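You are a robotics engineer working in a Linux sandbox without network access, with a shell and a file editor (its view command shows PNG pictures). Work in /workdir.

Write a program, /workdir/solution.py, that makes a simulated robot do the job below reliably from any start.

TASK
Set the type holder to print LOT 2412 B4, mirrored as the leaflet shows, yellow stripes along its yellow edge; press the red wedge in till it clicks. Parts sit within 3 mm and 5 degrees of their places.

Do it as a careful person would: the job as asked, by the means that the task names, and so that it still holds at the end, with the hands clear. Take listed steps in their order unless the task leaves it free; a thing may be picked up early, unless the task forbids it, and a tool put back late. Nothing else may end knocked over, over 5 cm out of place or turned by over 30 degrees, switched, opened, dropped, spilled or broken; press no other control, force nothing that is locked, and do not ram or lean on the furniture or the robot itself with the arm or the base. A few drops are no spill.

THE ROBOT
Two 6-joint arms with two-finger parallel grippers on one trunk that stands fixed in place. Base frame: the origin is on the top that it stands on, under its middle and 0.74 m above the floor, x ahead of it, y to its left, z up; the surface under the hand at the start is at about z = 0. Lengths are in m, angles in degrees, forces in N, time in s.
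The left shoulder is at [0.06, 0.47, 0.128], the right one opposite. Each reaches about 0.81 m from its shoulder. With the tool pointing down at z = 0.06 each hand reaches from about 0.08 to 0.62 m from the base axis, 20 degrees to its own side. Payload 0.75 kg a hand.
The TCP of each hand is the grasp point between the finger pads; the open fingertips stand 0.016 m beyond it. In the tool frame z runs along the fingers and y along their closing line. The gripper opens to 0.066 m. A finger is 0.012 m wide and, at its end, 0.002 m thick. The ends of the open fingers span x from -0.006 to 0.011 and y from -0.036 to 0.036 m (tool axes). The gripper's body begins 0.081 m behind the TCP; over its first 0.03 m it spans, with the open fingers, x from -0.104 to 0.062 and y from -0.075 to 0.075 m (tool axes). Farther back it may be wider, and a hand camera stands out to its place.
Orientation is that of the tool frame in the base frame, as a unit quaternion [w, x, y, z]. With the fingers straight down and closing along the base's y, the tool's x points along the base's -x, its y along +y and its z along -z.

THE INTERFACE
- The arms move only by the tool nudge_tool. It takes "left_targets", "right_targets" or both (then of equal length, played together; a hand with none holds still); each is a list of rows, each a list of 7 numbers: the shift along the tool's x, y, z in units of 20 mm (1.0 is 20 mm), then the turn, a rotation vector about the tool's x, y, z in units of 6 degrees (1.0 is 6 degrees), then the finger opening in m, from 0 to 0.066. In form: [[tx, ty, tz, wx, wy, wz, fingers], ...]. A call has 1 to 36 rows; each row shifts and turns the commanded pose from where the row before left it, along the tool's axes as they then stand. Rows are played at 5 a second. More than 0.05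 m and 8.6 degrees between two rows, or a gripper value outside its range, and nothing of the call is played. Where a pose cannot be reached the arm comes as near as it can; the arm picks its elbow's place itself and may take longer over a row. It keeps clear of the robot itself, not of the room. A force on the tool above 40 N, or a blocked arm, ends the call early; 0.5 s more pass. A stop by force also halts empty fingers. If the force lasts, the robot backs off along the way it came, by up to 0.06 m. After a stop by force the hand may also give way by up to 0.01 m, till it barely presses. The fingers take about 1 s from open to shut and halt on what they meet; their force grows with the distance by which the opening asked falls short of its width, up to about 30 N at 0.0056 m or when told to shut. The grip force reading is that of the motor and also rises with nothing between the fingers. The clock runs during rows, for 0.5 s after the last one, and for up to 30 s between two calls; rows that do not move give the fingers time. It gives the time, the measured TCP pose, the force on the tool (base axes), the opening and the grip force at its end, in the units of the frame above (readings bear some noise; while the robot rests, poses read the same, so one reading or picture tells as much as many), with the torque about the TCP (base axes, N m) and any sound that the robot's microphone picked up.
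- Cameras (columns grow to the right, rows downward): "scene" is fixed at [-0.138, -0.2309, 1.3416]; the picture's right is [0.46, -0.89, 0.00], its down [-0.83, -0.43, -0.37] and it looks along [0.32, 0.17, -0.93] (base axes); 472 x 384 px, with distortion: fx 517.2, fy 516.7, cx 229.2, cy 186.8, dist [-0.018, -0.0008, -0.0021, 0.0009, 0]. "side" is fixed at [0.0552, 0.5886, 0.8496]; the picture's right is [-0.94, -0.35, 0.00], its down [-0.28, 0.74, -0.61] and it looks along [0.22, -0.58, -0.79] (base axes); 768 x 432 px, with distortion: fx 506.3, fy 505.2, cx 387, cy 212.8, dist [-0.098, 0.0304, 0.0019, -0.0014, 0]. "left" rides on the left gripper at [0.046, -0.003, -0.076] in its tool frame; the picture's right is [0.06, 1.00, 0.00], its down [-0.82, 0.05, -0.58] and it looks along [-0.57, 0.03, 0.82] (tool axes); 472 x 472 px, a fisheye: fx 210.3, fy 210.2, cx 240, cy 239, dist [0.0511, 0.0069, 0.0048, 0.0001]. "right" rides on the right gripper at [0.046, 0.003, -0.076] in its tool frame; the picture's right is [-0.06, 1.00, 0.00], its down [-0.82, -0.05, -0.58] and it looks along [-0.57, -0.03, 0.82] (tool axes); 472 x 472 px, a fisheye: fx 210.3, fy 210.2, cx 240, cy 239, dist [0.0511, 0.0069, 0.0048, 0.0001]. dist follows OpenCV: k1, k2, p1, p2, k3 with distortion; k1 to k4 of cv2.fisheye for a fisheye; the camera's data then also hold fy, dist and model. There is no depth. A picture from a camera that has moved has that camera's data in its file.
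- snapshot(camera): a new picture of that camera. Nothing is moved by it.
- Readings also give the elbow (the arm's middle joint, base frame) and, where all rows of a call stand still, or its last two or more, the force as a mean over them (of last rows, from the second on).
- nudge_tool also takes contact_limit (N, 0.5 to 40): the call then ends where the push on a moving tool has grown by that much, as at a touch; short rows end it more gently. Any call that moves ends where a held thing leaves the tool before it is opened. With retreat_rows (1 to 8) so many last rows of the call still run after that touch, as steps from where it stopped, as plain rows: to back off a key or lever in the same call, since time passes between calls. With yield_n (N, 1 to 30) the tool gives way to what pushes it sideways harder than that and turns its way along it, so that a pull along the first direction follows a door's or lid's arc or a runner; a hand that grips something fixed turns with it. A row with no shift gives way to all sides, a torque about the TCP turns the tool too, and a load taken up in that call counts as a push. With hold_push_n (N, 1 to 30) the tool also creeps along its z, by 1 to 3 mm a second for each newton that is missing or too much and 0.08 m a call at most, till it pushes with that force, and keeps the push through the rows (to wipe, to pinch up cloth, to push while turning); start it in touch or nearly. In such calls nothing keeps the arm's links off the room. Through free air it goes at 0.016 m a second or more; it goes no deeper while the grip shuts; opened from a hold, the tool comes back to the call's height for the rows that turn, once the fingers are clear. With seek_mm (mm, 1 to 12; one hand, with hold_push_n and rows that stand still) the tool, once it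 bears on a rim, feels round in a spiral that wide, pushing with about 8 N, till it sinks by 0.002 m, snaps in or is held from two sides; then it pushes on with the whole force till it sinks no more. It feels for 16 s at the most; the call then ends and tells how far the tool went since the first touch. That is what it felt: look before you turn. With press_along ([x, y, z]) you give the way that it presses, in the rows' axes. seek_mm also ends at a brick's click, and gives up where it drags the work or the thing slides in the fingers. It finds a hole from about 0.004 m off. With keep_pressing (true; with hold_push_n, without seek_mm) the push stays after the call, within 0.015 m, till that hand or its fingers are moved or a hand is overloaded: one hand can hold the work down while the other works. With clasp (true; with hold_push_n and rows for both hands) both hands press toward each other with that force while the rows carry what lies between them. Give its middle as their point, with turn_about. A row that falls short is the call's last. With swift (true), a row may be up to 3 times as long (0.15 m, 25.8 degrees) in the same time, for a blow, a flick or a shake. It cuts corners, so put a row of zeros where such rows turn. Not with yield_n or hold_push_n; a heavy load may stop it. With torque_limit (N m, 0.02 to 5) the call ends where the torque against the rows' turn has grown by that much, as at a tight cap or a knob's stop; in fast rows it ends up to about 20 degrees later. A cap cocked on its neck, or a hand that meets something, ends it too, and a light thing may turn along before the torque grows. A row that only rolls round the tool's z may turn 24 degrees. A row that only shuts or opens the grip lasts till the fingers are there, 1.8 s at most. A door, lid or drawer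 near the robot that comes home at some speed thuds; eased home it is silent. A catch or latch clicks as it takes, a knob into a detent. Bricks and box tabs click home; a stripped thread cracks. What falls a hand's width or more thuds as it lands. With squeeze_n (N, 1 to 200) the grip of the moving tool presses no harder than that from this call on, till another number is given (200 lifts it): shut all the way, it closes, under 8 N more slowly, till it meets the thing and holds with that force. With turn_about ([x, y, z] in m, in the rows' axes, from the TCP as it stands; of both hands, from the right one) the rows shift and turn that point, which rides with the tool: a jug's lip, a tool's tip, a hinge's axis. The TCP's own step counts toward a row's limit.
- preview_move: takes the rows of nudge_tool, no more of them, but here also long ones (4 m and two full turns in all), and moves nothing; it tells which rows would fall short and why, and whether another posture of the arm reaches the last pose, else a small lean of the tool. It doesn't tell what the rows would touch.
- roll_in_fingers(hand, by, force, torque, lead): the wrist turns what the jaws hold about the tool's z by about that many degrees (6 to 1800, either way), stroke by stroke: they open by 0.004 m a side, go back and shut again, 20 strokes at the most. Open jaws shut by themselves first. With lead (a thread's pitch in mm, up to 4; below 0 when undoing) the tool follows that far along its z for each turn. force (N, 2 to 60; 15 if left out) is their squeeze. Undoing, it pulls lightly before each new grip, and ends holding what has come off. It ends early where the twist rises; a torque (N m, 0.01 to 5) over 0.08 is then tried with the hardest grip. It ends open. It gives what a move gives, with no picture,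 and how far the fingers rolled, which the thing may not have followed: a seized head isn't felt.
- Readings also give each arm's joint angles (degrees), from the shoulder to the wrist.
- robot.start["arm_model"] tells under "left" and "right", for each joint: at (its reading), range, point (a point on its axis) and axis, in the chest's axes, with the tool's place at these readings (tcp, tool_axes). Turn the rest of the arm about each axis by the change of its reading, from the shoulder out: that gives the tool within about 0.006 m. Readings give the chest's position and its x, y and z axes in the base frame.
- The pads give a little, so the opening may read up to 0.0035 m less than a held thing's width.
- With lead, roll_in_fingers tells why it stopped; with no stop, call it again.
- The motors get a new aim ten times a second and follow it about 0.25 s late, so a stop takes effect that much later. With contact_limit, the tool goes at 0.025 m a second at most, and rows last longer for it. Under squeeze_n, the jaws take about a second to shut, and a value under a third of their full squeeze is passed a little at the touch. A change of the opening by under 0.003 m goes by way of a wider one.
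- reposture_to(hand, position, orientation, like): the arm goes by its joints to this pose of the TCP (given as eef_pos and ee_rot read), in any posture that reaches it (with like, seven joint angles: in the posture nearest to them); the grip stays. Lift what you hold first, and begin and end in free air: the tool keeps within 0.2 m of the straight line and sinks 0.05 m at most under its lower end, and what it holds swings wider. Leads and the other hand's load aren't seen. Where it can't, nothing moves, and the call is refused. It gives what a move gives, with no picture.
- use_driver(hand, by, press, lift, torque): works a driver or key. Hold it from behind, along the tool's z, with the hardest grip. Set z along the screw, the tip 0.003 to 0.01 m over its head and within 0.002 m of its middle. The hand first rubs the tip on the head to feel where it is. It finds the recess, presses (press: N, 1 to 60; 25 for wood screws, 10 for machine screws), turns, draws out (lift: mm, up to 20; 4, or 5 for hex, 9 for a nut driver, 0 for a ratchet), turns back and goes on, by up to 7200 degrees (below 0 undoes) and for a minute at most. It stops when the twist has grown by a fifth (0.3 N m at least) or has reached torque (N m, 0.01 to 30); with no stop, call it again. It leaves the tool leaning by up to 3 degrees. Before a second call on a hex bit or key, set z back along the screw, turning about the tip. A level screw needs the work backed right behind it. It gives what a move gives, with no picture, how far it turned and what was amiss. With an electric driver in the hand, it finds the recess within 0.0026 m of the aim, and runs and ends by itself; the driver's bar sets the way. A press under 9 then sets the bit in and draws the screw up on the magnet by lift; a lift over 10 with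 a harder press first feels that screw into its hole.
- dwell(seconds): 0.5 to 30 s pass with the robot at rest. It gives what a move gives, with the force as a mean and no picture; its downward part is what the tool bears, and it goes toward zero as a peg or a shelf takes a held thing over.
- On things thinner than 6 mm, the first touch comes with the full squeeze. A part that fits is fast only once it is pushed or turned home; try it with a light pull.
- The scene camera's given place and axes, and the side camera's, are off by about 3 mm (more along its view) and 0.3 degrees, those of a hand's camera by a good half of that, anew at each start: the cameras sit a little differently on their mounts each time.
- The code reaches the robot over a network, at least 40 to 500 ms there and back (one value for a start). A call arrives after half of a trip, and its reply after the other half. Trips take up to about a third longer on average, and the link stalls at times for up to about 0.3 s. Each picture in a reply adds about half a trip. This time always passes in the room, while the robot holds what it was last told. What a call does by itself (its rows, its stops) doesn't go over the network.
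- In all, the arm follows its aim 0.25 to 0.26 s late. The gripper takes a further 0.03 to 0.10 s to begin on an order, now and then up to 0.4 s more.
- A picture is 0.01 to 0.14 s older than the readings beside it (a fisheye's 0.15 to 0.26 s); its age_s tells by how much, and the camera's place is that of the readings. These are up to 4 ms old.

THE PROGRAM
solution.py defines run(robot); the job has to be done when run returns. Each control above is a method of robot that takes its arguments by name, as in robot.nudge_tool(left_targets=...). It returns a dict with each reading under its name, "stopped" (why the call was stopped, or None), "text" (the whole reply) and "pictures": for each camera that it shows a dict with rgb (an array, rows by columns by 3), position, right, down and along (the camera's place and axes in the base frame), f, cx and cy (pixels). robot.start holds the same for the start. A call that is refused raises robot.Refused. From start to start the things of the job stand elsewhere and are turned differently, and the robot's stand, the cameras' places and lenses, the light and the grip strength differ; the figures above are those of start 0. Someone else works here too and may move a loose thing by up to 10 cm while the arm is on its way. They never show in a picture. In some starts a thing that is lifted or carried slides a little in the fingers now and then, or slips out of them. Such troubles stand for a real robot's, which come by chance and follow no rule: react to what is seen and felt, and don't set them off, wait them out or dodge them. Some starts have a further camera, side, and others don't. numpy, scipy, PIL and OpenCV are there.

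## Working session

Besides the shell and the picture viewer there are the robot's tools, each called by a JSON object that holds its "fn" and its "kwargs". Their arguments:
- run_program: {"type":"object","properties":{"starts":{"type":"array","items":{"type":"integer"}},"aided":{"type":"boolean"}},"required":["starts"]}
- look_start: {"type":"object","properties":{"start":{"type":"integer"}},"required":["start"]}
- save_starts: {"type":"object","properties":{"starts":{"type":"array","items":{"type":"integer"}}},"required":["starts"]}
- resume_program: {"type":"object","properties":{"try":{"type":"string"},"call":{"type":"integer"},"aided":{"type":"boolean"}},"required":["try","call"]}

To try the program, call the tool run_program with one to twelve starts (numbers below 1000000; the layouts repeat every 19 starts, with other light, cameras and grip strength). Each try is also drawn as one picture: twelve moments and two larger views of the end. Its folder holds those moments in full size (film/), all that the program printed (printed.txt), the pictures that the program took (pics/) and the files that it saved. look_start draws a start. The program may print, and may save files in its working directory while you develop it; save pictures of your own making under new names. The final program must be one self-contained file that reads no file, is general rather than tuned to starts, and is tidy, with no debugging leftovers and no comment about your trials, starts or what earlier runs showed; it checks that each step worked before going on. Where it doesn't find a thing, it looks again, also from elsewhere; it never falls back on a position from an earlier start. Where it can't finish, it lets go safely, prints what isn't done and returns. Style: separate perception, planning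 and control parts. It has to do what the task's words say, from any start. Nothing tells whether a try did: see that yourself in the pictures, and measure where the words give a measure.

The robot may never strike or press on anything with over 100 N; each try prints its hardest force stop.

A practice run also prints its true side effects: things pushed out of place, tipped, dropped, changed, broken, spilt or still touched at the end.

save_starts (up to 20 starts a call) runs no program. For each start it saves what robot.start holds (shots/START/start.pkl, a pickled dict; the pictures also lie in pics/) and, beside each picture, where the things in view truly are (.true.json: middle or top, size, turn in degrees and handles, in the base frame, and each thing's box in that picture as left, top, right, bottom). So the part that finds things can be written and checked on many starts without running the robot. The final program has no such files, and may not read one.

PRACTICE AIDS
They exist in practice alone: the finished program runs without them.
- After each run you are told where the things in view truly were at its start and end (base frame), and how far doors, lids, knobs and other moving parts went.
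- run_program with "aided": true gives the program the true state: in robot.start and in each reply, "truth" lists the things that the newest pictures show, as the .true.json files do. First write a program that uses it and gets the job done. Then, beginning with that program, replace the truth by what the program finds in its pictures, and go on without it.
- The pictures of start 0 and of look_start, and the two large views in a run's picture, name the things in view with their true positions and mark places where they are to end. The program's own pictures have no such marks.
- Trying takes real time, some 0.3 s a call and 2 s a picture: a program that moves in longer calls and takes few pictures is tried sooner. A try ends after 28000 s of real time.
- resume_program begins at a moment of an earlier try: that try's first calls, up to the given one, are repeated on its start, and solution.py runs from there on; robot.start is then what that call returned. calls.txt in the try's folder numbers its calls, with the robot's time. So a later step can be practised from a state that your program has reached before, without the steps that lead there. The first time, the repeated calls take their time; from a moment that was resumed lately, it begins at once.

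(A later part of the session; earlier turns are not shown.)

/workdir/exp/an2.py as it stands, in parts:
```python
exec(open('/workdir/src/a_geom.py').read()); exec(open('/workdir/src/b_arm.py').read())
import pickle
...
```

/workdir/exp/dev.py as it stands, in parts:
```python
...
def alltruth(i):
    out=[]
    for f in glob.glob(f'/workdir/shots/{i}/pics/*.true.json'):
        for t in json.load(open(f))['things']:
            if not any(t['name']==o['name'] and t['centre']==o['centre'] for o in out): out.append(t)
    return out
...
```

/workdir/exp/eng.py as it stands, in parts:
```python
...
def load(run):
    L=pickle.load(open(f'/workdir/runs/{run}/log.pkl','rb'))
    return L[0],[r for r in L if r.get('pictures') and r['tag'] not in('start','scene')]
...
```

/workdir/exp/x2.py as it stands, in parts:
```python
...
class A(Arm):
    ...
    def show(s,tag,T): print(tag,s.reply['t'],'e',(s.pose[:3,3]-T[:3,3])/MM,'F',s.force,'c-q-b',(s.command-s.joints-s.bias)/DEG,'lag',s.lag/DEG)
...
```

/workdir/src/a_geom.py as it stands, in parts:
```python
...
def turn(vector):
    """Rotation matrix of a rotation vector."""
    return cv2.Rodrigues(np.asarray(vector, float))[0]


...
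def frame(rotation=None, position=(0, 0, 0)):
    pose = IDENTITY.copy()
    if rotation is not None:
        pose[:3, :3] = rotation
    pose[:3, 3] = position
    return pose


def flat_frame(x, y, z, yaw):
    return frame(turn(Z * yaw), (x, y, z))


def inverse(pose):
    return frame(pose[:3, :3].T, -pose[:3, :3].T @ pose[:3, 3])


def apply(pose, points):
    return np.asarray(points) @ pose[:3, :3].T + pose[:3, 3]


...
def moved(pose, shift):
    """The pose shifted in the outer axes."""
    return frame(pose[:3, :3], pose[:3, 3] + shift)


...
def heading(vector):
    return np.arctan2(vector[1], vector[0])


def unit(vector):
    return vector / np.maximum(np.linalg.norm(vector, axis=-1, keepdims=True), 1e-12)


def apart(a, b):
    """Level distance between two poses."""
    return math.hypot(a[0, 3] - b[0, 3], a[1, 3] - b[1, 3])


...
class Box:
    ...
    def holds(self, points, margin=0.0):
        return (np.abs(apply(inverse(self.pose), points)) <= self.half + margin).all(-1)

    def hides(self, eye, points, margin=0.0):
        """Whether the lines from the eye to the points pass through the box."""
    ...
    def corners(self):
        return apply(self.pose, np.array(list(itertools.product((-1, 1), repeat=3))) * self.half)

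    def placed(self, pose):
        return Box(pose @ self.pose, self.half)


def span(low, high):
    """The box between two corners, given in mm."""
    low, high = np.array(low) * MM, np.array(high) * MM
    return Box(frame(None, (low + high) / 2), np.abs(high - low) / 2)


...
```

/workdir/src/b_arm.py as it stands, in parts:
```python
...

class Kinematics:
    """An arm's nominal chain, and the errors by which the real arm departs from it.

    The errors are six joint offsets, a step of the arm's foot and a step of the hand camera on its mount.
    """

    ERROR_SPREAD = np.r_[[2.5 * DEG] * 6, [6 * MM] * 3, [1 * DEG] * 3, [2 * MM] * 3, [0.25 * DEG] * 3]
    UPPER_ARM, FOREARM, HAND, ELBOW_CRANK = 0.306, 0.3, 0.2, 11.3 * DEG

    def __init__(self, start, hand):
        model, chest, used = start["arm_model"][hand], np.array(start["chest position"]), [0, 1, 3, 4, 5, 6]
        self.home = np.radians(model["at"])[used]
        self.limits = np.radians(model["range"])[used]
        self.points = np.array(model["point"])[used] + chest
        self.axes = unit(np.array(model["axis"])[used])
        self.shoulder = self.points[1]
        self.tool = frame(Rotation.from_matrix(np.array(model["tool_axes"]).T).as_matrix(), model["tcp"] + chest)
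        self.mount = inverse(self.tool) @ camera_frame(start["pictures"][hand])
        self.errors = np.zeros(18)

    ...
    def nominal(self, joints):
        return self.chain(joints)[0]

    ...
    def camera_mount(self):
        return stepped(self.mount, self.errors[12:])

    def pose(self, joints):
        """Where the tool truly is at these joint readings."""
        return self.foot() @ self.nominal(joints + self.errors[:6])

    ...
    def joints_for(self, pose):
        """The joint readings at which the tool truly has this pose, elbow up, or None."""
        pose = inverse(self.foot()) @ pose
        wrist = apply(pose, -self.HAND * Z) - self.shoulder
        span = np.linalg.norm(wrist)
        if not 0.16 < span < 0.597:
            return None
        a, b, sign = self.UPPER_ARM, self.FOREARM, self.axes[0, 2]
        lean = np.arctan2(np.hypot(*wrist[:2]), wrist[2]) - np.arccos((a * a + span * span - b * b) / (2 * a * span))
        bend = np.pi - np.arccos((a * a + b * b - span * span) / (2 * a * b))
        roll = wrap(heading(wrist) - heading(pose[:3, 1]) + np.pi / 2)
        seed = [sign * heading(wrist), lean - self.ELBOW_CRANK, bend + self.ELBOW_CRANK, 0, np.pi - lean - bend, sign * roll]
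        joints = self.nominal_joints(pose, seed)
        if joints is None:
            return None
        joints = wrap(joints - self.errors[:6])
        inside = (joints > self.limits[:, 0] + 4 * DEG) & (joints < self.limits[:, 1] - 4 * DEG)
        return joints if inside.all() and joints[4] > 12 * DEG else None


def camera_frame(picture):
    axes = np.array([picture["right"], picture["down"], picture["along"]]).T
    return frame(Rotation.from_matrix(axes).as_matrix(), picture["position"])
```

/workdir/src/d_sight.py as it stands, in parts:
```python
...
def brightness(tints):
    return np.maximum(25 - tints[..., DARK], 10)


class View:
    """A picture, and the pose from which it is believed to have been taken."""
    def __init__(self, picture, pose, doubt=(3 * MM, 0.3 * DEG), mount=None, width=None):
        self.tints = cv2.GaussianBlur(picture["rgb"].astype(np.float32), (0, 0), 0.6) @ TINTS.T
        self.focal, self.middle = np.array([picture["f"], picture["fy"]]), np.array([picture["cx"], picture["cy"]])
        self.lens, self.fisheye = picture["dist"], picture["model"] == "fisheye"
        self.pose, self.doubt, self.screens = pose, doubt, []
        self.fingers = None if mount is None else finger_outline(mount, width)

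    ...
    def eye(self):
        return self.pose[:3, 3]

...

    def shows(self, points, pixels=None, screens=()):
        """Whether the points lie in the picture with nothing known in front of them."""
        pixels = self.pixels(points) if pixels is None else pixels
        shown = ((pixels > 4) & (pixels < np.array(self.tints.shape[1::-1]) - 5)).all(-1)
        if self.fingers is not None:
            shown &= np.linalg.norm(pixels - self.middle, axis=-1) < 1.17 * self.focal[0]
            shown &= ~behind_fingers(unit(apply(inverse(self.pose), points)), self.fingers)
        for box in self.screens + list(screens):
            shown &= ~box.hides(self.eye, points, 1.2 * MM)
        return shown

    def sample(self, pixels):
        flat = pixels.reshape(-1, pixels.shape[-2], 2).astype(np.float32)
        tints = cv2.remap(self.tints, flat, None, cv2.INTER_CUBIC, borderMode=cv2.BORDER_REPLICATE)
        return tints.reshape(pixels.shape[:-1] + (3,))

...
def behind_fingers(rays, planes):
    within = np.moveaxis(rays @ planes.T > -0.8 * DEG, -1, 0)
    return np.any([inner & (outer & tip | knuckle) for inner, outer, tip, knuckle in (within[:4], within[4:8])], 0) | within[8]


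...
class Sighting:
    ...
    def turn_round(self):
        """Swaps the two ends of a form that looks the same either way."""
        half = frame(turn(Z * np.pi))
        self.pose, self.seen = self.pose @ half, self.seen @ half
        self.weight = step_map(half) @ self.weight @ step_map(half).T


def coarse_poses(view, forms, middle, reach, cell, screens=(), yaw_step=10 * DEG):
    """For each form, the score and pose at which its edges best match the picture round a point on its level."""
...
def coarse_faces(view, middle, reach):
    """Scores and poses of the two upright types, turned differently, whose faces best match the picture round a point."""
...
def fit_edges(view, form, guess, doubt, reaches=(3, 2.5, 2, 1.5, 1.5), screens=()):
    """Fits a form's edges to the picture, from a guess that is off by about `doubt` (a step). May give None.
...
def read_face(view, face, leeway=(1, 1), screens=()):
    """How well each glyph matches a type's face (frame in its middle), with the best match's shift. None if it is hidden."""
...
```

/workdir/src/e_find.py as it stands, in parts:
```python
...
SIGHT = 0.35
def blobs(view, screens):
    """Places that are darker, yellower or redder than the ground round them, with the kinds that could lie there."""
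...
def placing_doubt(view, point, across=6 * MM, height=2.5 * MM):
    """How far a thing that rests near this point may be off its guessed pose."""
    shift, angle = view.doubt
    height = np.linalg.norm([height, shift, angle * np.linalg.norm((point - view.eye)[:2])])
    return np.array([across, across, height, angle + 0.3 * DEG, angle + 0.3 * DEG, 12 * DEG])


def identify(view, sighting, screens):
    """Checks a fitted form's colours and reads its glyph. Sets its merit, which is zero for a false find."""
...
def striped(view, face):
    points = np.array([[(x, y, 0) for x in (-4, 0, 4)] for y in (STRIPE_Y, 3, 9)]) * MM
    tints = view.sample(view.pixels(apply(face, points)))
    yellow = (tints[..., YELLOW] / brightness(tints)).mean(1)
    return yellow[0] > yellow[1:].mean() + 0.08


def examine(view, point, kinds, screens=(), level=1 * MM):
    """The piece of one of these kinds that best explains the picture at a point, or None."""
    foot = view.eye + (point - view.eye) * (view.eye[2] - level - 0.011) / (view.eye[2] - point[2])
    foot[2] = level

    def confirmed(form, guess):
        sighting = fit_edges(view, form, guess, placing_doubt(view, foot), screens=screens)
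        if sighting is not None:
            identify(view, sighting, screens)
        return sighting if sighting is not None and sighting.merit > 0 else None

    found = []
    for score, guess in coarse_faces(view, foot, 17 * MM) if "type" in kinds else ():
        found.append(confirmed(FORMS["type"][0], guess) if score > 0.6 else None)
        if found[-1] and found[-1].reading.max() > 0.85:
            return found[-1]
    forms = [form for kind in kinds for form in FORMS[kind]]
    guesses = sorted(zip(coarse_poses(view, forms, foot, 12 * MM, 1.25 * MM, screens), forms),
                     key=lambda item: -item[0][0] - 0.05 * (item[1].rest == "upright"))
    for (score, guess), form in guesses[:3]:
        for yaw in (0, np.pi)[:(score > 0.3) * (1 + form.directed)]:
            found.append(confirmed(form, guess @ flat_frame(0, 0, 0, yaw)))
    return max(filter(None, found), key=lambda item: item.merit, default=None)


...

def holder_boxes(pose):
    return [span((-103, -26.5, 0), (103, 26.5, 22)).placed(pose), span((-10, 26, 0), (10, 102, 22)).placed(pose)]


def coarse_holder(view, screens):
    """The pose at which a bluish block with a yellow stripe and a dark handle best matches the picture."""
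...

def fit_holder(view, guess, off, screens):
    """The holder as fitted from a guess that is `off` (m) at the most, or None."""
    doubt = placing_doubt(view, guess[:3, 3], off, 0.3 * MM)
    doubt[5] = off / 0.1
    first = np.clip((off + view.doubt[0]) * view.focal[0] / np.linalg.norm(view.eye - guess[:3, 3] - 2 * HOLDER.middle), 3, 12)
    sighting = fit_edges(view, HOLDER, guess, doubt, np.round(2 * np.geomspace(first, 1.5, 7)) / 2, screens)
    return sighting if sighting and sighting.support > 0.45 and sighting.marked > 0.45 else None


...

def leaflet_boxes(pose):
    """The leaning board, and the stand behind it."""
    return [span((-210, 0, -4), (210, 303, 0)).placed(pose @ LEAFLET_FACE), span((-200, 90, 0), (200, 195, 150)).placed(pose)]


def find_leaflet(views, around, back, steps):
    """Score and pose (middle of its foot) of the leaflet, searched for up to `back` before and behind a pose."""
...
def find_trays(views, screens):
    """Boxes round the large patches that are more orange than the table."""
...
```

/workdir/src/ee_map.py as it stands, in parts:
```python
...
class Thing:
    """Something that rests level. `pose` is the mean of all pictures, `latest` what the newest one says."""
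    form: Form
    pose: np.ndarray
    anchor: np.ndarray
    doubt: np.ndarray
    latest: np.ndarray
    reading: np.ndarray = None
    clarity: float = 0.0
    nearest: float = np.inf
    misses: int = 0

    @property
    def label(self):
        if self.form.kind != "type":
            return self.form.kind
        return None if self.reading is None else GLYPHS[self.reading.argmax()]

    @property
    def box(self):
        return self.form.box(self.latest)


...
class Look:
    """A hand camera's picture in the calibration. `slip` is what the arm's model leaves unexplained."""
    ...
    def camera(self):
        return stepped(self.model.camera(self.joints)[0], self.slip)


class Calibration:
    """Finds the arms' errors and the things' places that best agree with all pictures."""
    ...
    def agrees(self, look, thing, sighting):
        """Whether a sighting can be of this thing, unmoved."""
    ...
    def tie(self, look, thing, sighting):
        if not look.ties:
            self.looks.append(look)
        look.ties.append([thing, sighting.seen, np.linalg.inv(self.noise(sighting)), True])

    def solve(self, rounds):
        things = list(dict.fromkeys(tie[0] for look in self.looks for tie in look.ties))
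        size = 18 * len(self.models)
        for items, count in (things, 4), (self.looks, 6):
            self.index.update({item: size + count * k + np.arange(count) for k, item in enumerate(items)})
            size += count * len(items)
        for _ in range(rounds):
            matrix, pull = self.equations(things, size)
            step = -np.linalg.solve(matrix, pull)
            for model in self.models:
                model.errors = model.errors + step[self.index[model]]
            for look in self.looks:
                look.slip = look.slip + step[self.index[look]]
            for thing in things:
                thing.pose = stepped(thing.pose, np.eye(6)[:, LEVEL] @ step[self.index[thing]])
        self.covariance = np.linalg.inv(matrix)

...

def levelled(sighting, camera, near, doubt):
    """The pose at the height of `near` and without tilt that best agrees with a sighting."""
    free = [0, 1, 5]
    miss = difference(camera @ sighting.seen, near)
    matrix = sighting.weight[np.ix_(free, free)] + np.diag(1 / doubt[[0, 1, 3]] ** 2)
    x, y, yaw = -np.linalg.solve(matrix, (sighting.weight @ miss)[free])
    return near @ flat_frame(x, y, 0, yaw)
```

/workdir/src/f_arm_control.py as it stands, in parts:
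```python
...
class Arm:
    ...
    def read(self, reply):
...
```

View /workdir/v/a.png

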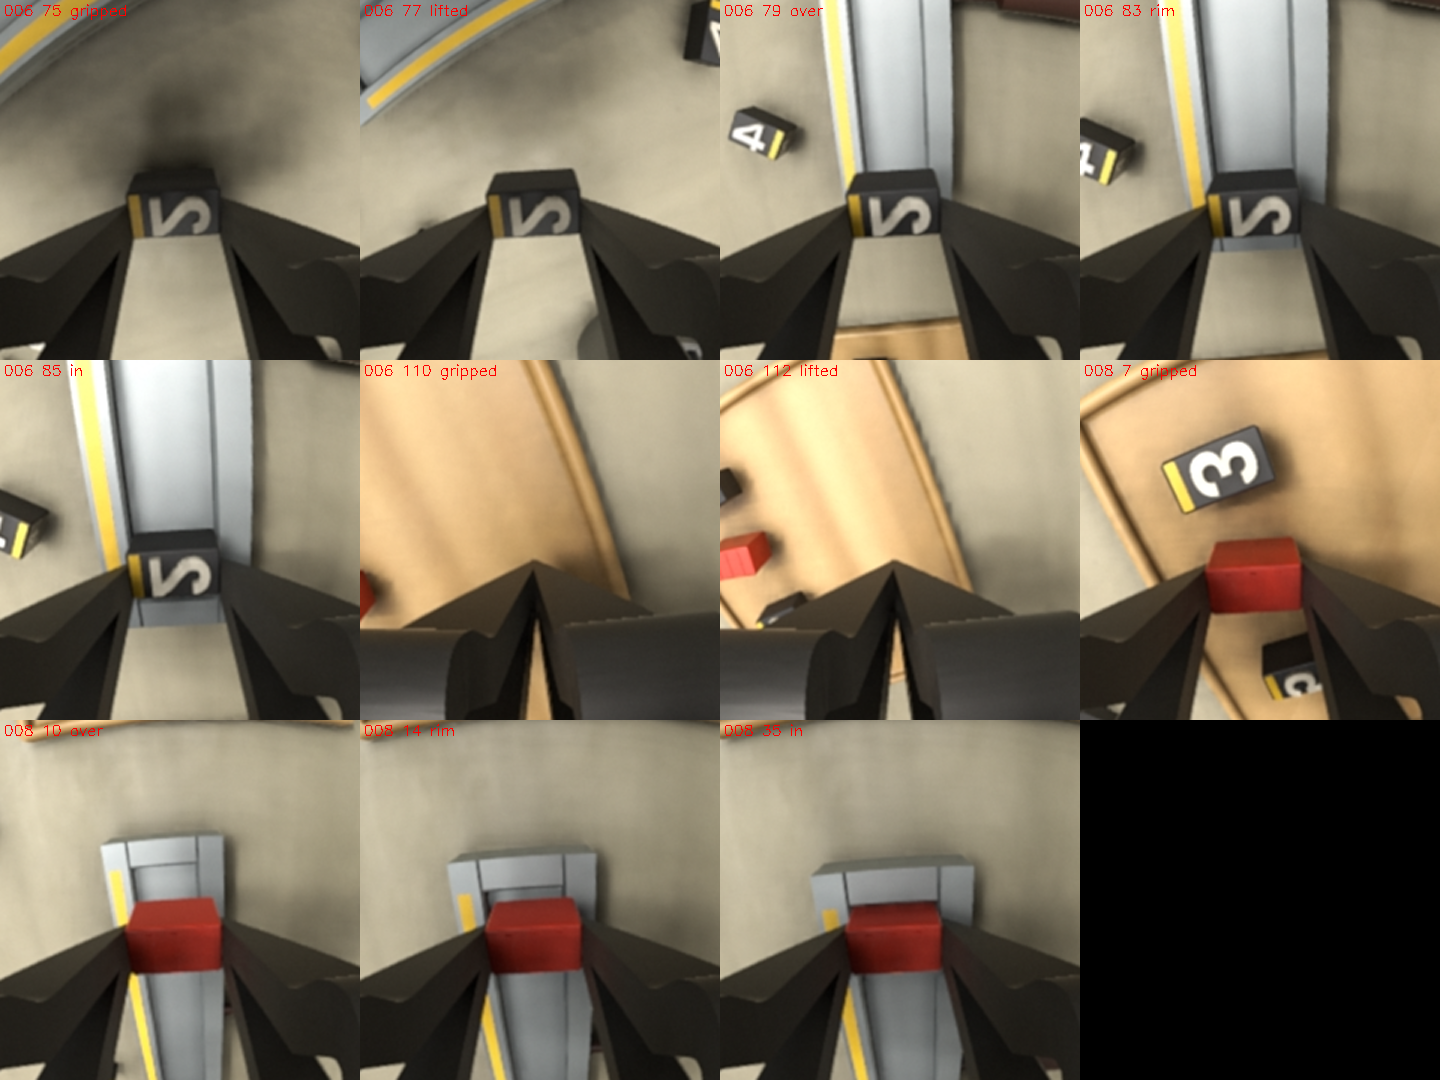

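View /workdir/v/b.png

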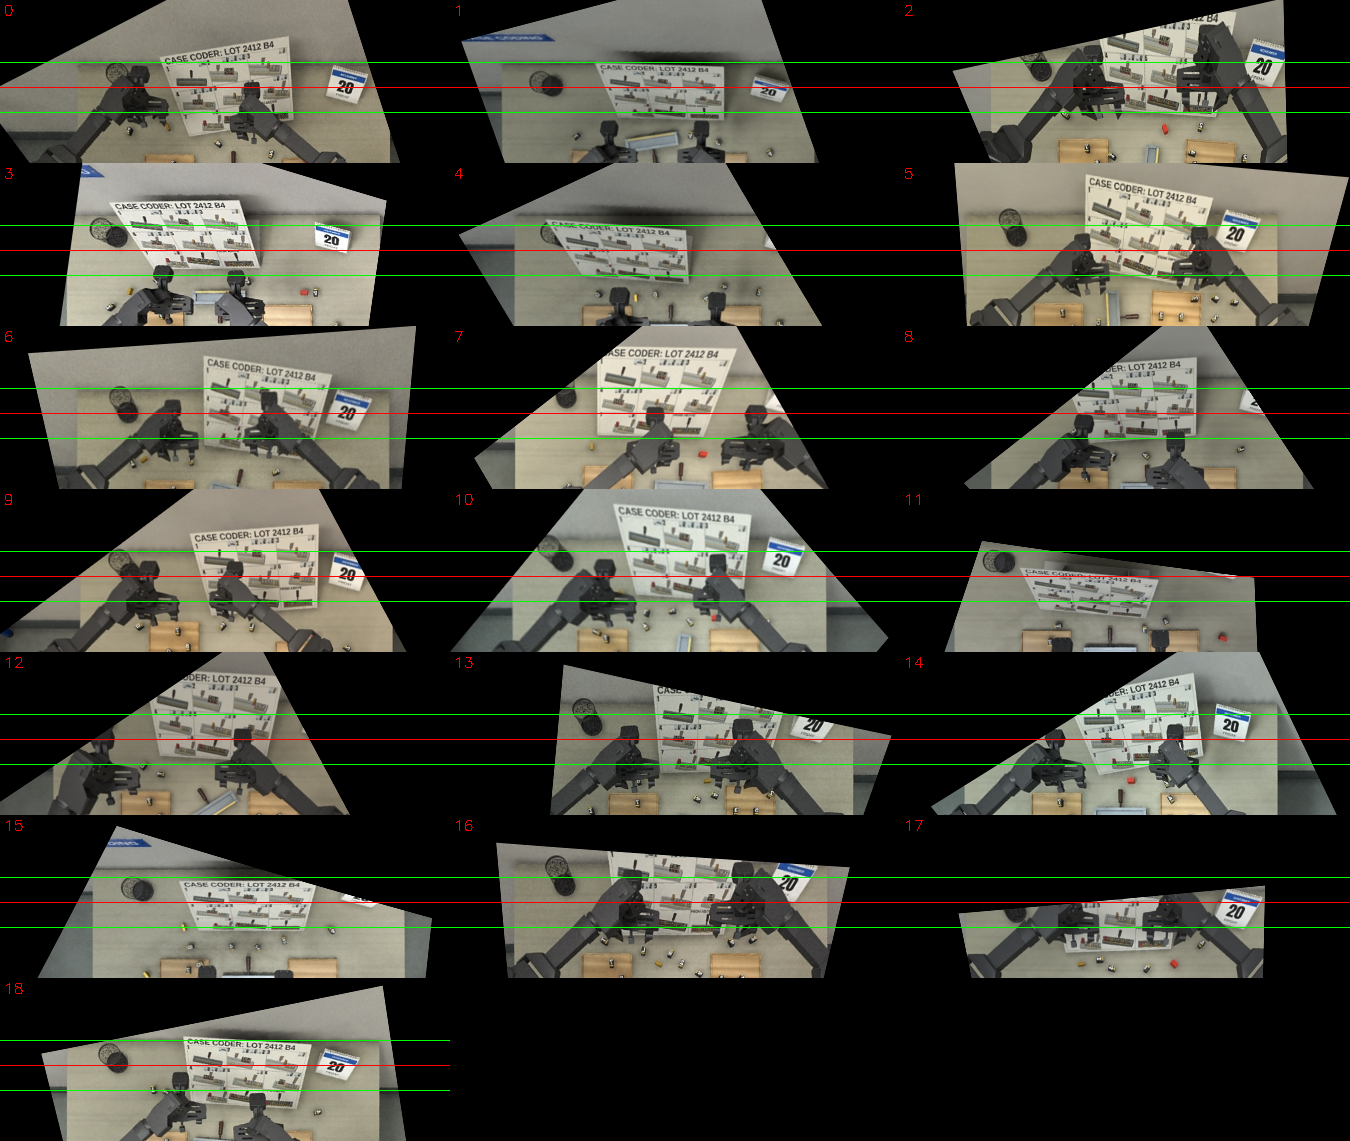

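```bash
cd /workdir; git init -q 2>/dev/null; mv src/ee_map.py src/f_map.py; mv src/f_arm_control.py src/i_arm.py
cat > src/g_world.py <<'E'


# ---------------------------------------------------------------- perception: the state of the table

ROW = ["L", "O", "T", "space", "2", "4", "1", "2", "space", "B", "4", "wedge"]
WIDTHS = np.array([10 if label == "space" else 16 for label in ROW]) * MM
SLOTS = 91 * MM - np.cumsum(WIDTHS) + WIDTHS / 2
FLOOR, RIM = 14 * MM, 22 * MM

TRUNK = [span((-45, -45, 0), (45, 45, 60)), span((-20, -20, 0), (20, 20, 900))] + [
    span((60 - half, y - half, 0), (60 + half, y + half, top)) for y in (-470, 470) for half, top in ((95, 15), (55, 170))]
BACKGROUND = [span((x, -700, 0), (900, 700, top)) for x, top in ((572, 90), (605, 140), (690, 900))]
GROUND = np.array([(x, y, 0.01) for x in np.arange(0, 0.57, 0.02) for y in np.arange(-0.56, 0.57, 0.02)])


def upright_form(label):
    return FORMS.get(label, FORMS["type"])[0]


@dataclass(eq=False)
class Load:
    """A piece in the fingers. `seen` is its pose to the hand's camera."""
    thing: Thing
    seen: np.ndarray
    visible: bool = False


class World:
    """What the pictures tell of the table, the holder and the row that stands in it."""

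    def __init__(self, start, models):
        self.calibration = Calibration(models)
        scene = start["pictures"]["scene"]
        self.leaflet_score, self.leaflet = find_leaflet([View(scene, camera_frame(scene))], flat_frame(0.47, 0, 0, -90 * DEG), 0.12, (37, 9))
        self.holder, self.pieces, self.trays, self.views = None, [], [], []
        self.row = []
        self.unseen = np.ones(len(GROUND))

    def fixtures(self):
        return leaflet_boxes(self.leaflet @ frame(None, -8 * MM * Y)) + TRUNK + BACKGROUND

    def row_boxes(self, holder):
        return [upright_form(label).box(holder @ frame(None, (x, 0, FLOOR))) for label, x in zip(ROW, self.row)]

    def holder_boxes(self):
        return [] if self.holder is None else holder_boxes(self.holder.latest) + self.row_boxes(self.holder.latest)

    def free_end(self):
        """Where the free part of the channel begins."""
        count = len(self.row)
        return min(SLOTS[count] + WIDTHS[count] / 2, self.row[-1] - WIDTHS[count - 1] / 2 if count else np.inf)

    def labelled(self, label):
        return [thing for thing in self.pieces if thing.label == label]

    def missing(self):
        wanted = ROW[len(self.row):]
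        return [label for k, label in enumerate(wanted) if wanted[:k + 1].count(label) > len(self.labelled(label))]

    def suspect(self, point, radius=0.14):
        """Marks the ground round a point as the first to be searched."""
        self.unseen = np.maximum(self.unseen, 10 * (np.linalg.norm((GROUND - point)[:, :2], axis=1) < radius))

    def forget(self, thing):
        self.pieces.remove(thing)
        self.suspect(thing.latest[:3, 3])

    def loosen_holder(self):
        """Allows for the holder having shifted a little."""
        pose = self.holder.latest
        self.holder = Thing(HOLDER, pose, pose, np.array([3 * MM, 3 * MM, 0.05 * MM, 2 * DEG]), pose)

    def take_in(self, model, joints, width, load, picture):
        """Adds a hand camera's picture to the map and the calibration, and returns it as a view."""
        look = Look(model, joints)
        view = View(picture, look.camera(), self.calibration.doubt(look), model.camera_mount(), width)
        view.screens = self.fixtures()
        if load is not None:
            sighting = find_load(view, load.thing.form, load.seen, model.camera_mount())
            load.visible = sighting is not None
            load.seen = inverse(view.pose) @ sighting.pose if sighting else load.seen
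            view.load = load.thing.form.box(load.seen)
        for note in self.note_holder, self.note_pieces:
            sightings = note(look, view)
            for thing, sighting in sightings:
                self.calibration.tie(look, thing, sighting)
            if sightings:
                self.calibration.solve(2 if view.doubt[1] < 0.5 * DEG else 4)
                view.pose, view.doubt = look.camera(), self.calibration.doubt(look)
                for thing in self.pieces + [self.holder] * (self.holder is not None):
                    thing.latest = thing.pose
                for thing, sighting in sightings:
                    thing.latest = levelled(sighting, view.pose, thing.pose)
            if note == self.note_holder:
                holder = sightings
        for thing, sighting in holder:
            thing.latest = levelled(sighting, view.pose, thing.pose)
        model.mend = view.pose @ inverse(model.camera(joints)[0])
        self.note_ground(view)
        return view

    def note_holder(self, look, view):
        known = self.holder is not None and self.holder.misses == 0
        if known:
            points = apply(self.holder.latest, HOLDER.points)
            shown = np.mean(view.shows(points) & (np.linalg.norm(points - view.eye, axis=1) < 0.4))
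            if shown < 0.3:
                return []
        expected = None if self.holder is None else self.holder.latest
        sighting = find_holder(view, expected, self.row_boxes)
        if sighting is None:
            if known and shown > 0.45:
                self.holder.misses += 1
            return []
        if self.holder is None or not self.calibration.agrees(look, self.holder, sighting) or apart(expected, sighting.pose) > 0.012:
            self.holder = Thing.at(sighting, 0, 0.05 * MM)
        self.holder.misses, self.holder.view = 0, view
        return [(self.holder, sighting)]

    def note_pieces(self, look, view):
        screens = self.holder_boxes()
        plain = [thing for thing in self.pieces if plainly_shown(view, thing.box, screens)]
        tracked = [confirm(view, thing.form, thing.latest, screens) for thing in self.pieces
                   if np.linalg.norm(thing.latest[:3, 3] - view.eye) < SIGHT and view.shows(thing.box.corners()).mean() > 0.6]
        pairs = []
        for sighting in find_pieces(view, screens, list(filter(None, tracked))):
            thing = min(self.pieces, key=lambda thing: apart(thing.latest, sighting.pose), default=None)
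            if thing is None or apart(thing.latest, sighting.pose) > 0.016 + view.doubt[0]:
                thing = None
            elif not self.same(look, thing, sighting):
                if thing not in plain and sighting.merit / sighting.distance < 0.8 * thing.clarity or thing in dict(pairs):
                    continue
                self.pieces.remove(thing)
                thing = None
            if thing is None:
                thing = Thing.at(sighting, 2 * MM, 2.5 * MM)
                self.pieces.append(thing)
            thing.note(sighting, view)
            pairs.append((thing, sighting))
        for thing in plain:
            if thing.view is not view and thing in self.pieces:
                thing.misses += 1 + (np.linalg.norm(thing.latest[:3, 3] - view.eye) < 0.19)
                if thing.misses > 1:
                    self.forget(thing)
        return pairs

    def same(self, look, thing, sighting):
        """Whether a sighting shows this thing as it stood. Turns the sighting round to match where its ends look alike."""
        if sighting.form is not thing.form:
            return False
        if sighting.reading is None and sighting.pose[:3, 0] @ thing.latest[:3, 0] < 0:
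            sighting.turn_round()
        return sighting.pose[:3, 0] @ thing.latest[:3, 0] > 0.9 and self.calibration.agrees(look, thing, sighting)

    def note_ground(self, view):
        rays = GROUND - view.eye
        distance = np.linalg.norm(rays, axis=1)
        framed = np.all([view.frames(GROUND + 0.02 * way) for way in (X, -X, Y, -Y)], 0)
        self.unseen[framed & view.shows(GROUND) & (distance < 0.31) & (-rays[:, 2] > 0.7 * distance)] = 0
        self.unseen[np.any([box.holds(GROUND, 5 * MM) for box in self.fixtures()], 0)] = 0
        self.views = self.views[-24:] + [view]

    def note_furniture(self):
        """Finds the trays and the leaflet in the pictures so far, from their corrected poses."""
        views = [view for view in self.views if view.doubt[1] < 0.6 * DEG]
        if views:
            self.trays = find_trays(views, self.holder_boxes())
            for view in views:
                view.screens = TRUNK
            score, pose = find_leaflet(views, self.leaflet, *((0.02, (13, 5)) if self.leaflet_score > 0.3 else (0.12, (37, 9))))
            if score > 0.3:
                self.leaflet_score, self.leaflet = score, pose

    def read_row(self, view):
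        """Updates the places of the row's pieces. Tells for each whether it stands right, or None if it does not show."""
        holder = self.holder.latest
        boxes, verdicts = self.row_boxes(holder), []
        for index, (label, x) in enumerate(zip(ROW, self.row)):
            screens = boxes[:index] + boxes[index + 1:]
            verdict, shift = check_slot(view, label, holder @ frame(None, (x, 0, FLOOR)), screens)
            self.row[index] = x + shift
            verdicts.append(verdict)
        return verdicts
E
python3 - <<'E'
import re
def sub(f,a,b,n=1):
    s=open(f).read(); assert a in s,(f,a); open(f,'w').write(s.replace(a,b,n))
f='/workdir/src/d_sight.py'
sub(f,"self.pose, self.doubt, self.screens = pose, doubt, []","self.pose, self.doubt, self.screens, self.load = pose, doubt, [], None")
sub(f,'''    def shows(self, points, pixels=None, screens=()):
        """Whether the points lie in the picture with nothing known in front of them."""
        pixels = self.pixels(points) if pixels is None else pixels
        shown = ((pixels > 4) & (pixels < np.array(self.tints.shape[1::-1]) - 5)).all(-1)
        if self.fingers is not None:
            shown &= np.linalg.norm(pixels - self.middle, axis=-1) < 1.17 * self.focal[0]
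            shown &= ~behind_fingers(unit(apply(inverse(self.pose), points)), self.fingers)
        for box in self.screens + list(screens):
''','''    def frames(self, points, pixels=None):
        """Whether the points lie in the picture, clear of the hand and of what it holds."""
        pixels = self.pixels(points) if pixels is None else pixels
        shown = ((pixels > 4) & (pixels < np.array(self.tints.shape[1::-1]) - 5)).all(-1)
        if self.fingers is not None:
            shown &= np.linalg.norm(pixels - self.middle, axis=-1) < 1.17 * self.focal[0]
            shown &= ~behind_fingers(unit(apply(inverse(self.pose), points)), self.fingers)
        if self.load is not None:
            shown &= ~self.load.placed(self.pose).hides(self.eye, points, 1.5 * MM)
        return shown

    def shows(self, points, pixels=None, screens=()):
        """Whether the points lie in the picture with nothing known in front of them."""
        shown = self.frames(points, pixels)
        for box in self.screens + list(screens):
''')
f='/workdir/src/e_find.py'
s=open(f).read()
a=s.index('def examine'); b=s.index('def holder_boxes')
s=s[:a]+'''def confirm(view, form, guess, screens):
    """The piece of this form that the picture shows near a guessed pose, or None."""
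    sighting = fit_edges(view, form, guess, placing_doubt(view, guess[:3, 3]), screens=screens)
    if sighting is not None:
        identify(view, sighting, screens)
    return sighting if sighting is not None and sighting.merit > 0 else None


def examine(view, point, kinds, screens=(), level=1 * MM):
    """The piece of one of these kinds that best explains the picture at a point, or None."""
    foot = view.eye + (point - view.eye) * (view.eye[2] - level - 0.011) / (view.eye[2] - point[2])
    foot[2] = level
    found = []
    for score, guess in coarse_faces(view, foot, 17 * MM) if "type" in kinds else ():
        found.append(confirm(view, FORMS["type"][0], guess, screens) if score > 0.5 else None)
        if found[-1] and found[-1].reading.max() > 0.85:
            return found[-1]
    forms = [form for kind in kinds for form in FORMS[kind]]
    guesses = sorted(zip(coarse_poses(view, forms, foot, 12 * MM, 1.25 * MM, screens), forms),
                     key=lambda item: -item[0][0] - 0.05 * (item[1].rest == "upright"))
    for (score, guess), form in guesses[:3]:
        for yaw in (0, np.pi)[:(score > 0.3) * (1 + form.directed)]:
            found.append(confirm(view, form, guess @ flat_frame(0, 0, 0, yaw), screens))
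    return max(filter(None, found), key=lambda item: item.merit, default=None)


def find_pieces(view, screens=(), tracked=()):
    """All loose pieces that the picture shows, given some that were found where they were expected."""
    settled = [sighting.form.box(sighting.pose) for sighting in tracked if sighting.merit > 0.95]
    found = [examine(view, point, kinds, screens) for point, kinds in blobs(view, screens)
             if not any(box.hides(view.eye, point, 5 * MM) for box in settled)]
    kept = []
    for sighting in sorted(filter(None, found + list(tracked)), key=lambda item: -item.merit):
        if all(apart(sighting.pose, other.pose) > 0.016 for other in kept):
            kept.append(sighting)
    return kept


def plainly_shown(view, box, screens):
    """Whether a piece in this box could hardly be overlooked."""
    ray = box.pose[:3, 3] - view.eye
    distance = np.linalg.norm(ray)
    return distance < 0.29 and -ray[2] > 0.6 * distance and view.shows(box.corners(), None, screens).all()


def find_load(view, form, seen, mount):
    """The piece between the fingers, which may have slid or swung from where it was last seen; or None."""
    tool = view.pose @ inverse(mount)
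    seat = mount @ seen
    doubt = np.r_[np.abs(seat[:3, :3].T) @ [2.5 * MM, 1.5 * MM, 2.5 * MM], np.abs(seat[:3, :3].T) @ [0.5 * DEG, 6 * DEG, 1 * DEG]]
    best = None
    for drop, swing in itertools.product((0, 4 * MM, 8 * MM), (0, -15 * DEG, 15 * DEG)):
        guess = tool @ frame(turn(Y * swing), PAD + Z * drop) @ moved(seat, -PAD)
        sighting = fit_edges(view, form, guess, doubt, (5, 4, 3, 2, 1.5, 1.5))
        if sighting and (best is None or sighting.support > best.support + 0.05):
            best = sighting
        if best and best.support > 0.6:
            break
    return best if best and best.support > 0.35 else None


def check_slot(view, label, pose, screens):
    """Whether the named piece stands upright near this pose in the holder (None if hidden), and its shift along the row."""
    form = FORMS.get(label, FORMS["type"])[0]
    face = pose @ frame(None, 2 * form.middle)
    top = apply(face, np.array(list(itertools.product((-0.2, 0, 0.2), (-0.3, 0, 0.3), [0]))) * form.size)
    ray = view.eye - face[:3, 3]
    if ray[2] < 0.65 * np.linalg.norm(ray) or not view.shows(top, None, screens).all():
        return None, 0
    if form.kind == "type":
        reading = read_face(view, face, (3.5, 1))
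        if reading is None:
            return None, 0
        glyph = GLYPHS.index(label)
        score, shift = reading[0][glyph], reading[1][glyph]
        right = score > max(0.7, reading[0].max() - 0.03) and striped(view, face @ frame(None, shift))
        return right, shift[0] * right
    tints = view.sample(view.pixels(top))
    yellow, red = np.median(tints[:, 1:] / brightness(tints)[:, None], 0)
    return (red > 0.5 if form.kind == "wedge" else yellow > 0.12 or np.median(brightness(tints)) > 230), 0


'''+s[b:]
a=s.index('def fit_holder'); b=s.index('def leaflet_boxes')
s=s[:a]+'''def fit_holder(view, guess, off, contents):
    """The holder as fitted from a guess that is `off` (m) at the most, or None."""
    doubt = placing_doubt(view, guess[:3, 3], off, 0.3 * MM)
    doubt[5] = off / 0.1
    first = np.clip((off + view.doubt[0]) * view.focal[0] / np.linalg.norm(view.eye - guess[:3, 3] - 2 * HOLDER.middle), 3, 12)
    sighting = fit_edges(view, HOLDER, guess, doubt, np.round(2 * np.geomspace(first, 1.5, 7)) / 2, contents(guess))
    return sighting if sighting and sighting.support > 0.45 and sighting.marked > 0.45 and sighting.weakest > 0.15 else None


def find_holder(view, expected, contents):
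    """The holder where it is expected, or else wherever the picture shows it; or None. `contents` gives the boxes in it."""
    for off in () if expected is None else (2.5 * MM, 7 * MM):
        sighting = fit_holder(view, expected, off, contents)
        if sighting is not None:
            return sighting
    guess = coarse_holder(view, ())
    sighting = None if guess is None else fit_holder(view, guess, 7 * MM, contents)
    return sighting if sighting and sighting.shown > 0.5 else None


'''+s[b:]
open(f,'w').write(s)
f='/workdir/src/f_map.py'
sub(f,'''    nearest: float = np.inf
    misses: int = 0
''','''    view: View = None
    misses: int = 0
    inspections: int = 0

    @classmethod
    def at(cls, sighting, level, leeway):
        """A thing as first sighted, whose foot is within about `leeway` of a level."""
        pose = flat_frame(*sighting.pose[:2, 3], level, heading(sighting.pose[:3, 0]))
        return cls(sighting.form, pose, pose, np.array([0.1, 0.1, leeway, 1]), pose)

    def note(self, sighting, view):
        """Counts a sighting in. Near pictures weigh far more in the reading of the glyph."""
        self.view, self.misses, self.clarity = view, 0, max(self.clarity, sighting.merit / sighting.distance)
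        if sighting.reading is not None:
            weighted = sighting.reading * (0.2 / sighting.distance) ** 4
            self.reading = weighted if self.reading is None else self.reading + weighted
''')
sub(f,'''def levelled(sighting, camera, near, doubt):''','''def levelled(sighting, camera, near):''')
sub(f,"np.diag(1 / doubt[[0, 1, 3]] ** 2)","np.diag(1 / np.array([0.7 * MM, 0.7 * MM, 1 * DEG]) ** 2)")
sub(f,'''        if not look.ties:
            self.looks.append(look)
''','''        if not look.ties:
            self.looks = self.looks[:30] + self.looks[30:][-60:] + [look]
''')
sub(f,'''        size = 18 * len(self.models)
        for items''','''        self.index, size = {model: self.index[model] for model in self.models}, 18 * len(self.models)
        for items''')
f='/workdir/src/b_arm.py'
sub(f,'''class Kinematics:''','''PAD = np.array([3.5, 0, 12]) * MM


class Kinematics:''')
sub(f,'''    The errors are six joint offsets, a step of the arm's foot and a step of the hand camera on its mount.
''','''    The errors are six joint offsets, a step of the arm's foot and a step of the hand camera on its mount.
    `mend` corrects what they left unexplained in the newest picture.
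''')
sub(f,"self.errors = np.zeros(18)","self.errors, self.mend = np.zeros(18), IDENTITY")
sub(f,"return self.foot() @ self.nominal(joints + self.errors[:6])","return self.mend @ self.foot() @ self.nominal(joints + self.errors[:6])")
sub(f,"pose = inverse(self.foot()) @ pose","pose = inverse(self.mend @ self.foot()) @ pose")
E
python3 - <<'E'
import pickle,numpy as np,glob,json
s=pickle.load(open('/workdir/shots/0/start.pkl','rb')); m=s['arm_model']['right']
for k in m: print(k,m[k])
print([k for k in s])
d=[]
for i in range(19):
    for f in glob.glob(f'/workdir/shots/{i}/pics/*.true.json'):
        for t in json.load(open(f))['things']:
            if 'case' in t['name'] or 'holder' in t['name']: continue
            x,y,_=t['centre']; d.append((round(min(np.hypot(x-.06,y-.47),np.hypot(x-.06,y+.47)),3),round(np.hypot(x,y),3),x,y,i))
d=sorted(set(d)); print(d[:6],d[-6:]); print(sorted(d,key=lambda a:a[1])[:6]); print(sorted(d,key=lambda a:-a[2])[:6])
E
```

```text
at [51.0, 11.72, 0.0, 77.35, 0.04, 91.74, 50.84]
range [[-175.0, 175.0], [-104.0, 70.0], [0.0, 0.0], [2.0, 178.0], [-175.0, 175.0], [-105.0, 126.0], [-175.0, 175.0]]
point [[0.06, -0.47, -0.048], [0.06, -0.47, 0.0], [0.06, -0.47, 0.0], [0.135, -0.3773, 0.2817], [0.2609, -0.2219, 0.2849], [0.3238, -0.1442, 0.2866], [0.3228, -0.1453, 0.1818]]
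axis [[0.0, 0.0, 1.0], [-0.7771, 0.6294, 0.0], [0.0, 0.0, 0.0], [-0.7771, 0.6294, 0.0], [0.6293, 0.777, 0.0163], [-0.7771, 0.6294, 0.0007], [-0.0094, -0.0105, -0.9999]]
slides [False, False, False, False, False, False, False]
tcp [0.322, -0.1463, 0.0868]
tool_axes [[-1.0, -0.002, 0.0087], [-0.0021, 0.9999, -0.0105], [-0.0086, -0.0105, -0.9999]]
['stopped', 'text', 't', 'left_eef_pos', 'left_ee_rot', 'left_ft_force', 'left_ft_torque', 'left_width', 'left_finger_force', 'left_joint angles', 'left_elbow', 'right_eef_pos', 'right_ee_rot', 'right_ft_force', 'right_ft_torque', 'right_width', 'right_finger_force', 'right_joint angles', 'right_elbow', 'chest position', 'chest axes', 'pictures', 'arm_model']
[(np.float64(0.118), np.float64(0.363), 0.082, 0.354, 18), (np.float64(0.131), np.float64(0.355), 0.092, -0.343, 17), (np.float64(0.139), np.float64(0.466), 0.191, -0.425, 7), (np.float64(0.144), np.float64(0.469), 0.197, -0.426, 15), (np.float64(0.146), np.float64(0.455), 0.194, -0.412, 6), (np.float64(0.147), np.float64(0.354), 0.117, -0.334, 9)] [(np.float64(0.574), np.float64(0.433), 0.432, -0.033, 14), (np.float64(0.583), np.float64(0.437), 0.436, -0.024, 15), (np.float64(0.587), np.float64(0.447), 0.446, 0.028, 7), (np.float64(0.59), np.float64(0.572), 0.553, -0.145, 9), (np.float64(0.613), np.float64(0.455), 0.455, -0.001, 10), (np.float64(0.625), np.float64(0.501), 0.5, 0.026, 17)]
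[(np.float64(0.383), np.float64(0.091), 0.011, -0.09, 1), (np.float64(0.452), np.float64(0.101), 0.099, -0.02, 17), (np.float64(0.363), np.float64(0.113), 0.034, -0.108, 0), (np.float64(0.405), np.float64(0.116), 0.095, 0.067, 14), (np.float64(0.438), np.float64(0.117), 0.112, -0.035, 2), (np.float64(0.345), np.float64(0.13), 0.032, 0.126, 17)]
[(np.float64(0.59), np.float64(0.572), 0.553, -0.145, 9), (np.float64(0.511), np.float64(0.618), 0.541, -0.298, 7), (np.float64(0.545), np.float64(0.563), 0.529, 0.192, 8), (np.float64(0.541), np.float64(0.563), 0.527, 0.197, 10), (np.float64(0.545), np.float64(0.538), 0.512, 0.165, 15), (np.float64(0.625), np.float64(0.501), 0.5, 0.026, 17)]
```

```bash
cd /workdir; cat > exp/q1.py <<'E'
exec(open('/workdir/exp/dev.py').read())
LF=pickle.load(open('exp/leaflets.pkl','rb'))
names=set()
for i in range(19):
    A=alltruth(i); names|={t['name'] for t in A}
    need=[label(t) for t in A if label(t) and label(t) not in '3578']
    near=[(t['name'],t['centre'],(apply(inverse(LF[i]),t['centre'])*1000).round()) for t in A if apply(inverse(LF[i]),t['centre'])[1]>-0.045]
    print(i,len(need),near)
print(names)
E
python3 exp/q1.py
```

```text
0 12 [('letter t type', [0.493, 0.275, 0.011], array([-326.,  118.,   11.])), ('figure one type', [0.426, 0.372, 0.011], array([-433.,   69.,   11.])), ('brass space', [0.445, 0.22, 0.009], array([-280.,   61.,    9.])), ('figure four type', [0.378, 0.021, 0.011], array([-96., -41.,  11.]))]
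1 12 []
2 12 [('letter b type', [0.477, 0.233, 0.011], array([-381.,  -40.,   11.]))]
3 12 []
4 12 [('figure two type', [0.44, -0.335, 0.011], array([494., -10.,  11.])), ('letter b type', [0.431, 0.071, 0.011], array([ 89., -43.,  11.])), ('figure four type', [0.463, -0.197, 0.011], array([355.,   5.,  11.]))]
5 12 [('figure four type', [0.386, -0.437, 0.011], array([406., -37.,  11.])), ('figure four type', [0.401, -0.361, 0.011], array([328., -36.,  11.]))]
6 12 []
7 12 [('figure two type', [0.541, -0.298, 0.011], array([396.,  31.,  11.]))]
8 12 [('figure one type', [0.529, 0.192, 0.011], array([-264.,   50.,   11.]))]
9 12 [('letter b type', [0.393, 0.341, 0.011], array([-501.,  -36.,   11.])), ('leaflet', [0.553, -0.145, 0.133], array([ -7.,  94., 133.]))]
10 12 [('brass space', [0.527, 0.197, 0.009], array([-257.,   -1.,    9.]))]
11 12 [('letter l type', [0.392, -0.077, 0.011], array([217., -35.,  11.])), ('figure four type', [0.422, -0.161, 0.011], array([297.,   5.,  11.])), ('lock wedge', [0.357, -0.386, 0.013], array([528., -33.,  13.]))]
12 12 [('figure four type', [0.474, -0.172, 0.011], array([227., -32.,  11.]))]
13 12 [('letter l type', [0.445, -0.231, 0.008], array([ 81., -25.,   8.])), ('brass space', [0.434, -0.13, 0.009], array([-20., -36.,   9.])), ('letter b type', [0.433, 0.143, 0.011], array([-293.,  -37.,   11.]))]
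14 12 [('letter o type', [0.418, 0.162, 0.008], array([-275.,  -29.,    8.]))]
15 12 [('figure two type', [0.46, -0.231, 0.011], array([126., -30.,  11.])), ('figure four type', [0.499, -0.42, 0.011], array([315.,   9.,  11.])), ('brass space', [0.512, 0.165, 0.009], array([-270.,   22.,    9.]))]
16 12 [('letter t type', [0.431, 0.274, 0.011], array([-261.,  -22.,   11.]))]
17 12 [('figure four type', [0.425, -0.308, 0.011], array([338.,  15.,  11.])), ('leaflet', [0.5, 0.026, 0.133], array([  4.,  90., 133.]))]
18 12 [('letter t type', [0.498, 0.286, 0.011], array([-364.,   37.,   11.])), ('figure four type', [0.41, -0.365, 0.011], array([291., -11.,  11.])), ('figure one type', [0.488, 0.235, 0.011], array([-312.,   30.,   11.]))]
{'brass space', 'lock wedge', 'figure one type', 'type case', 'letter t type', 'figure two type', 'type holder', 'leaflet', 'letter l type', 'figure four type', 'letter o type', 'figure seven type', 'letter b type', 'figure three type', 'figure five type', 'figure eight type'}
```

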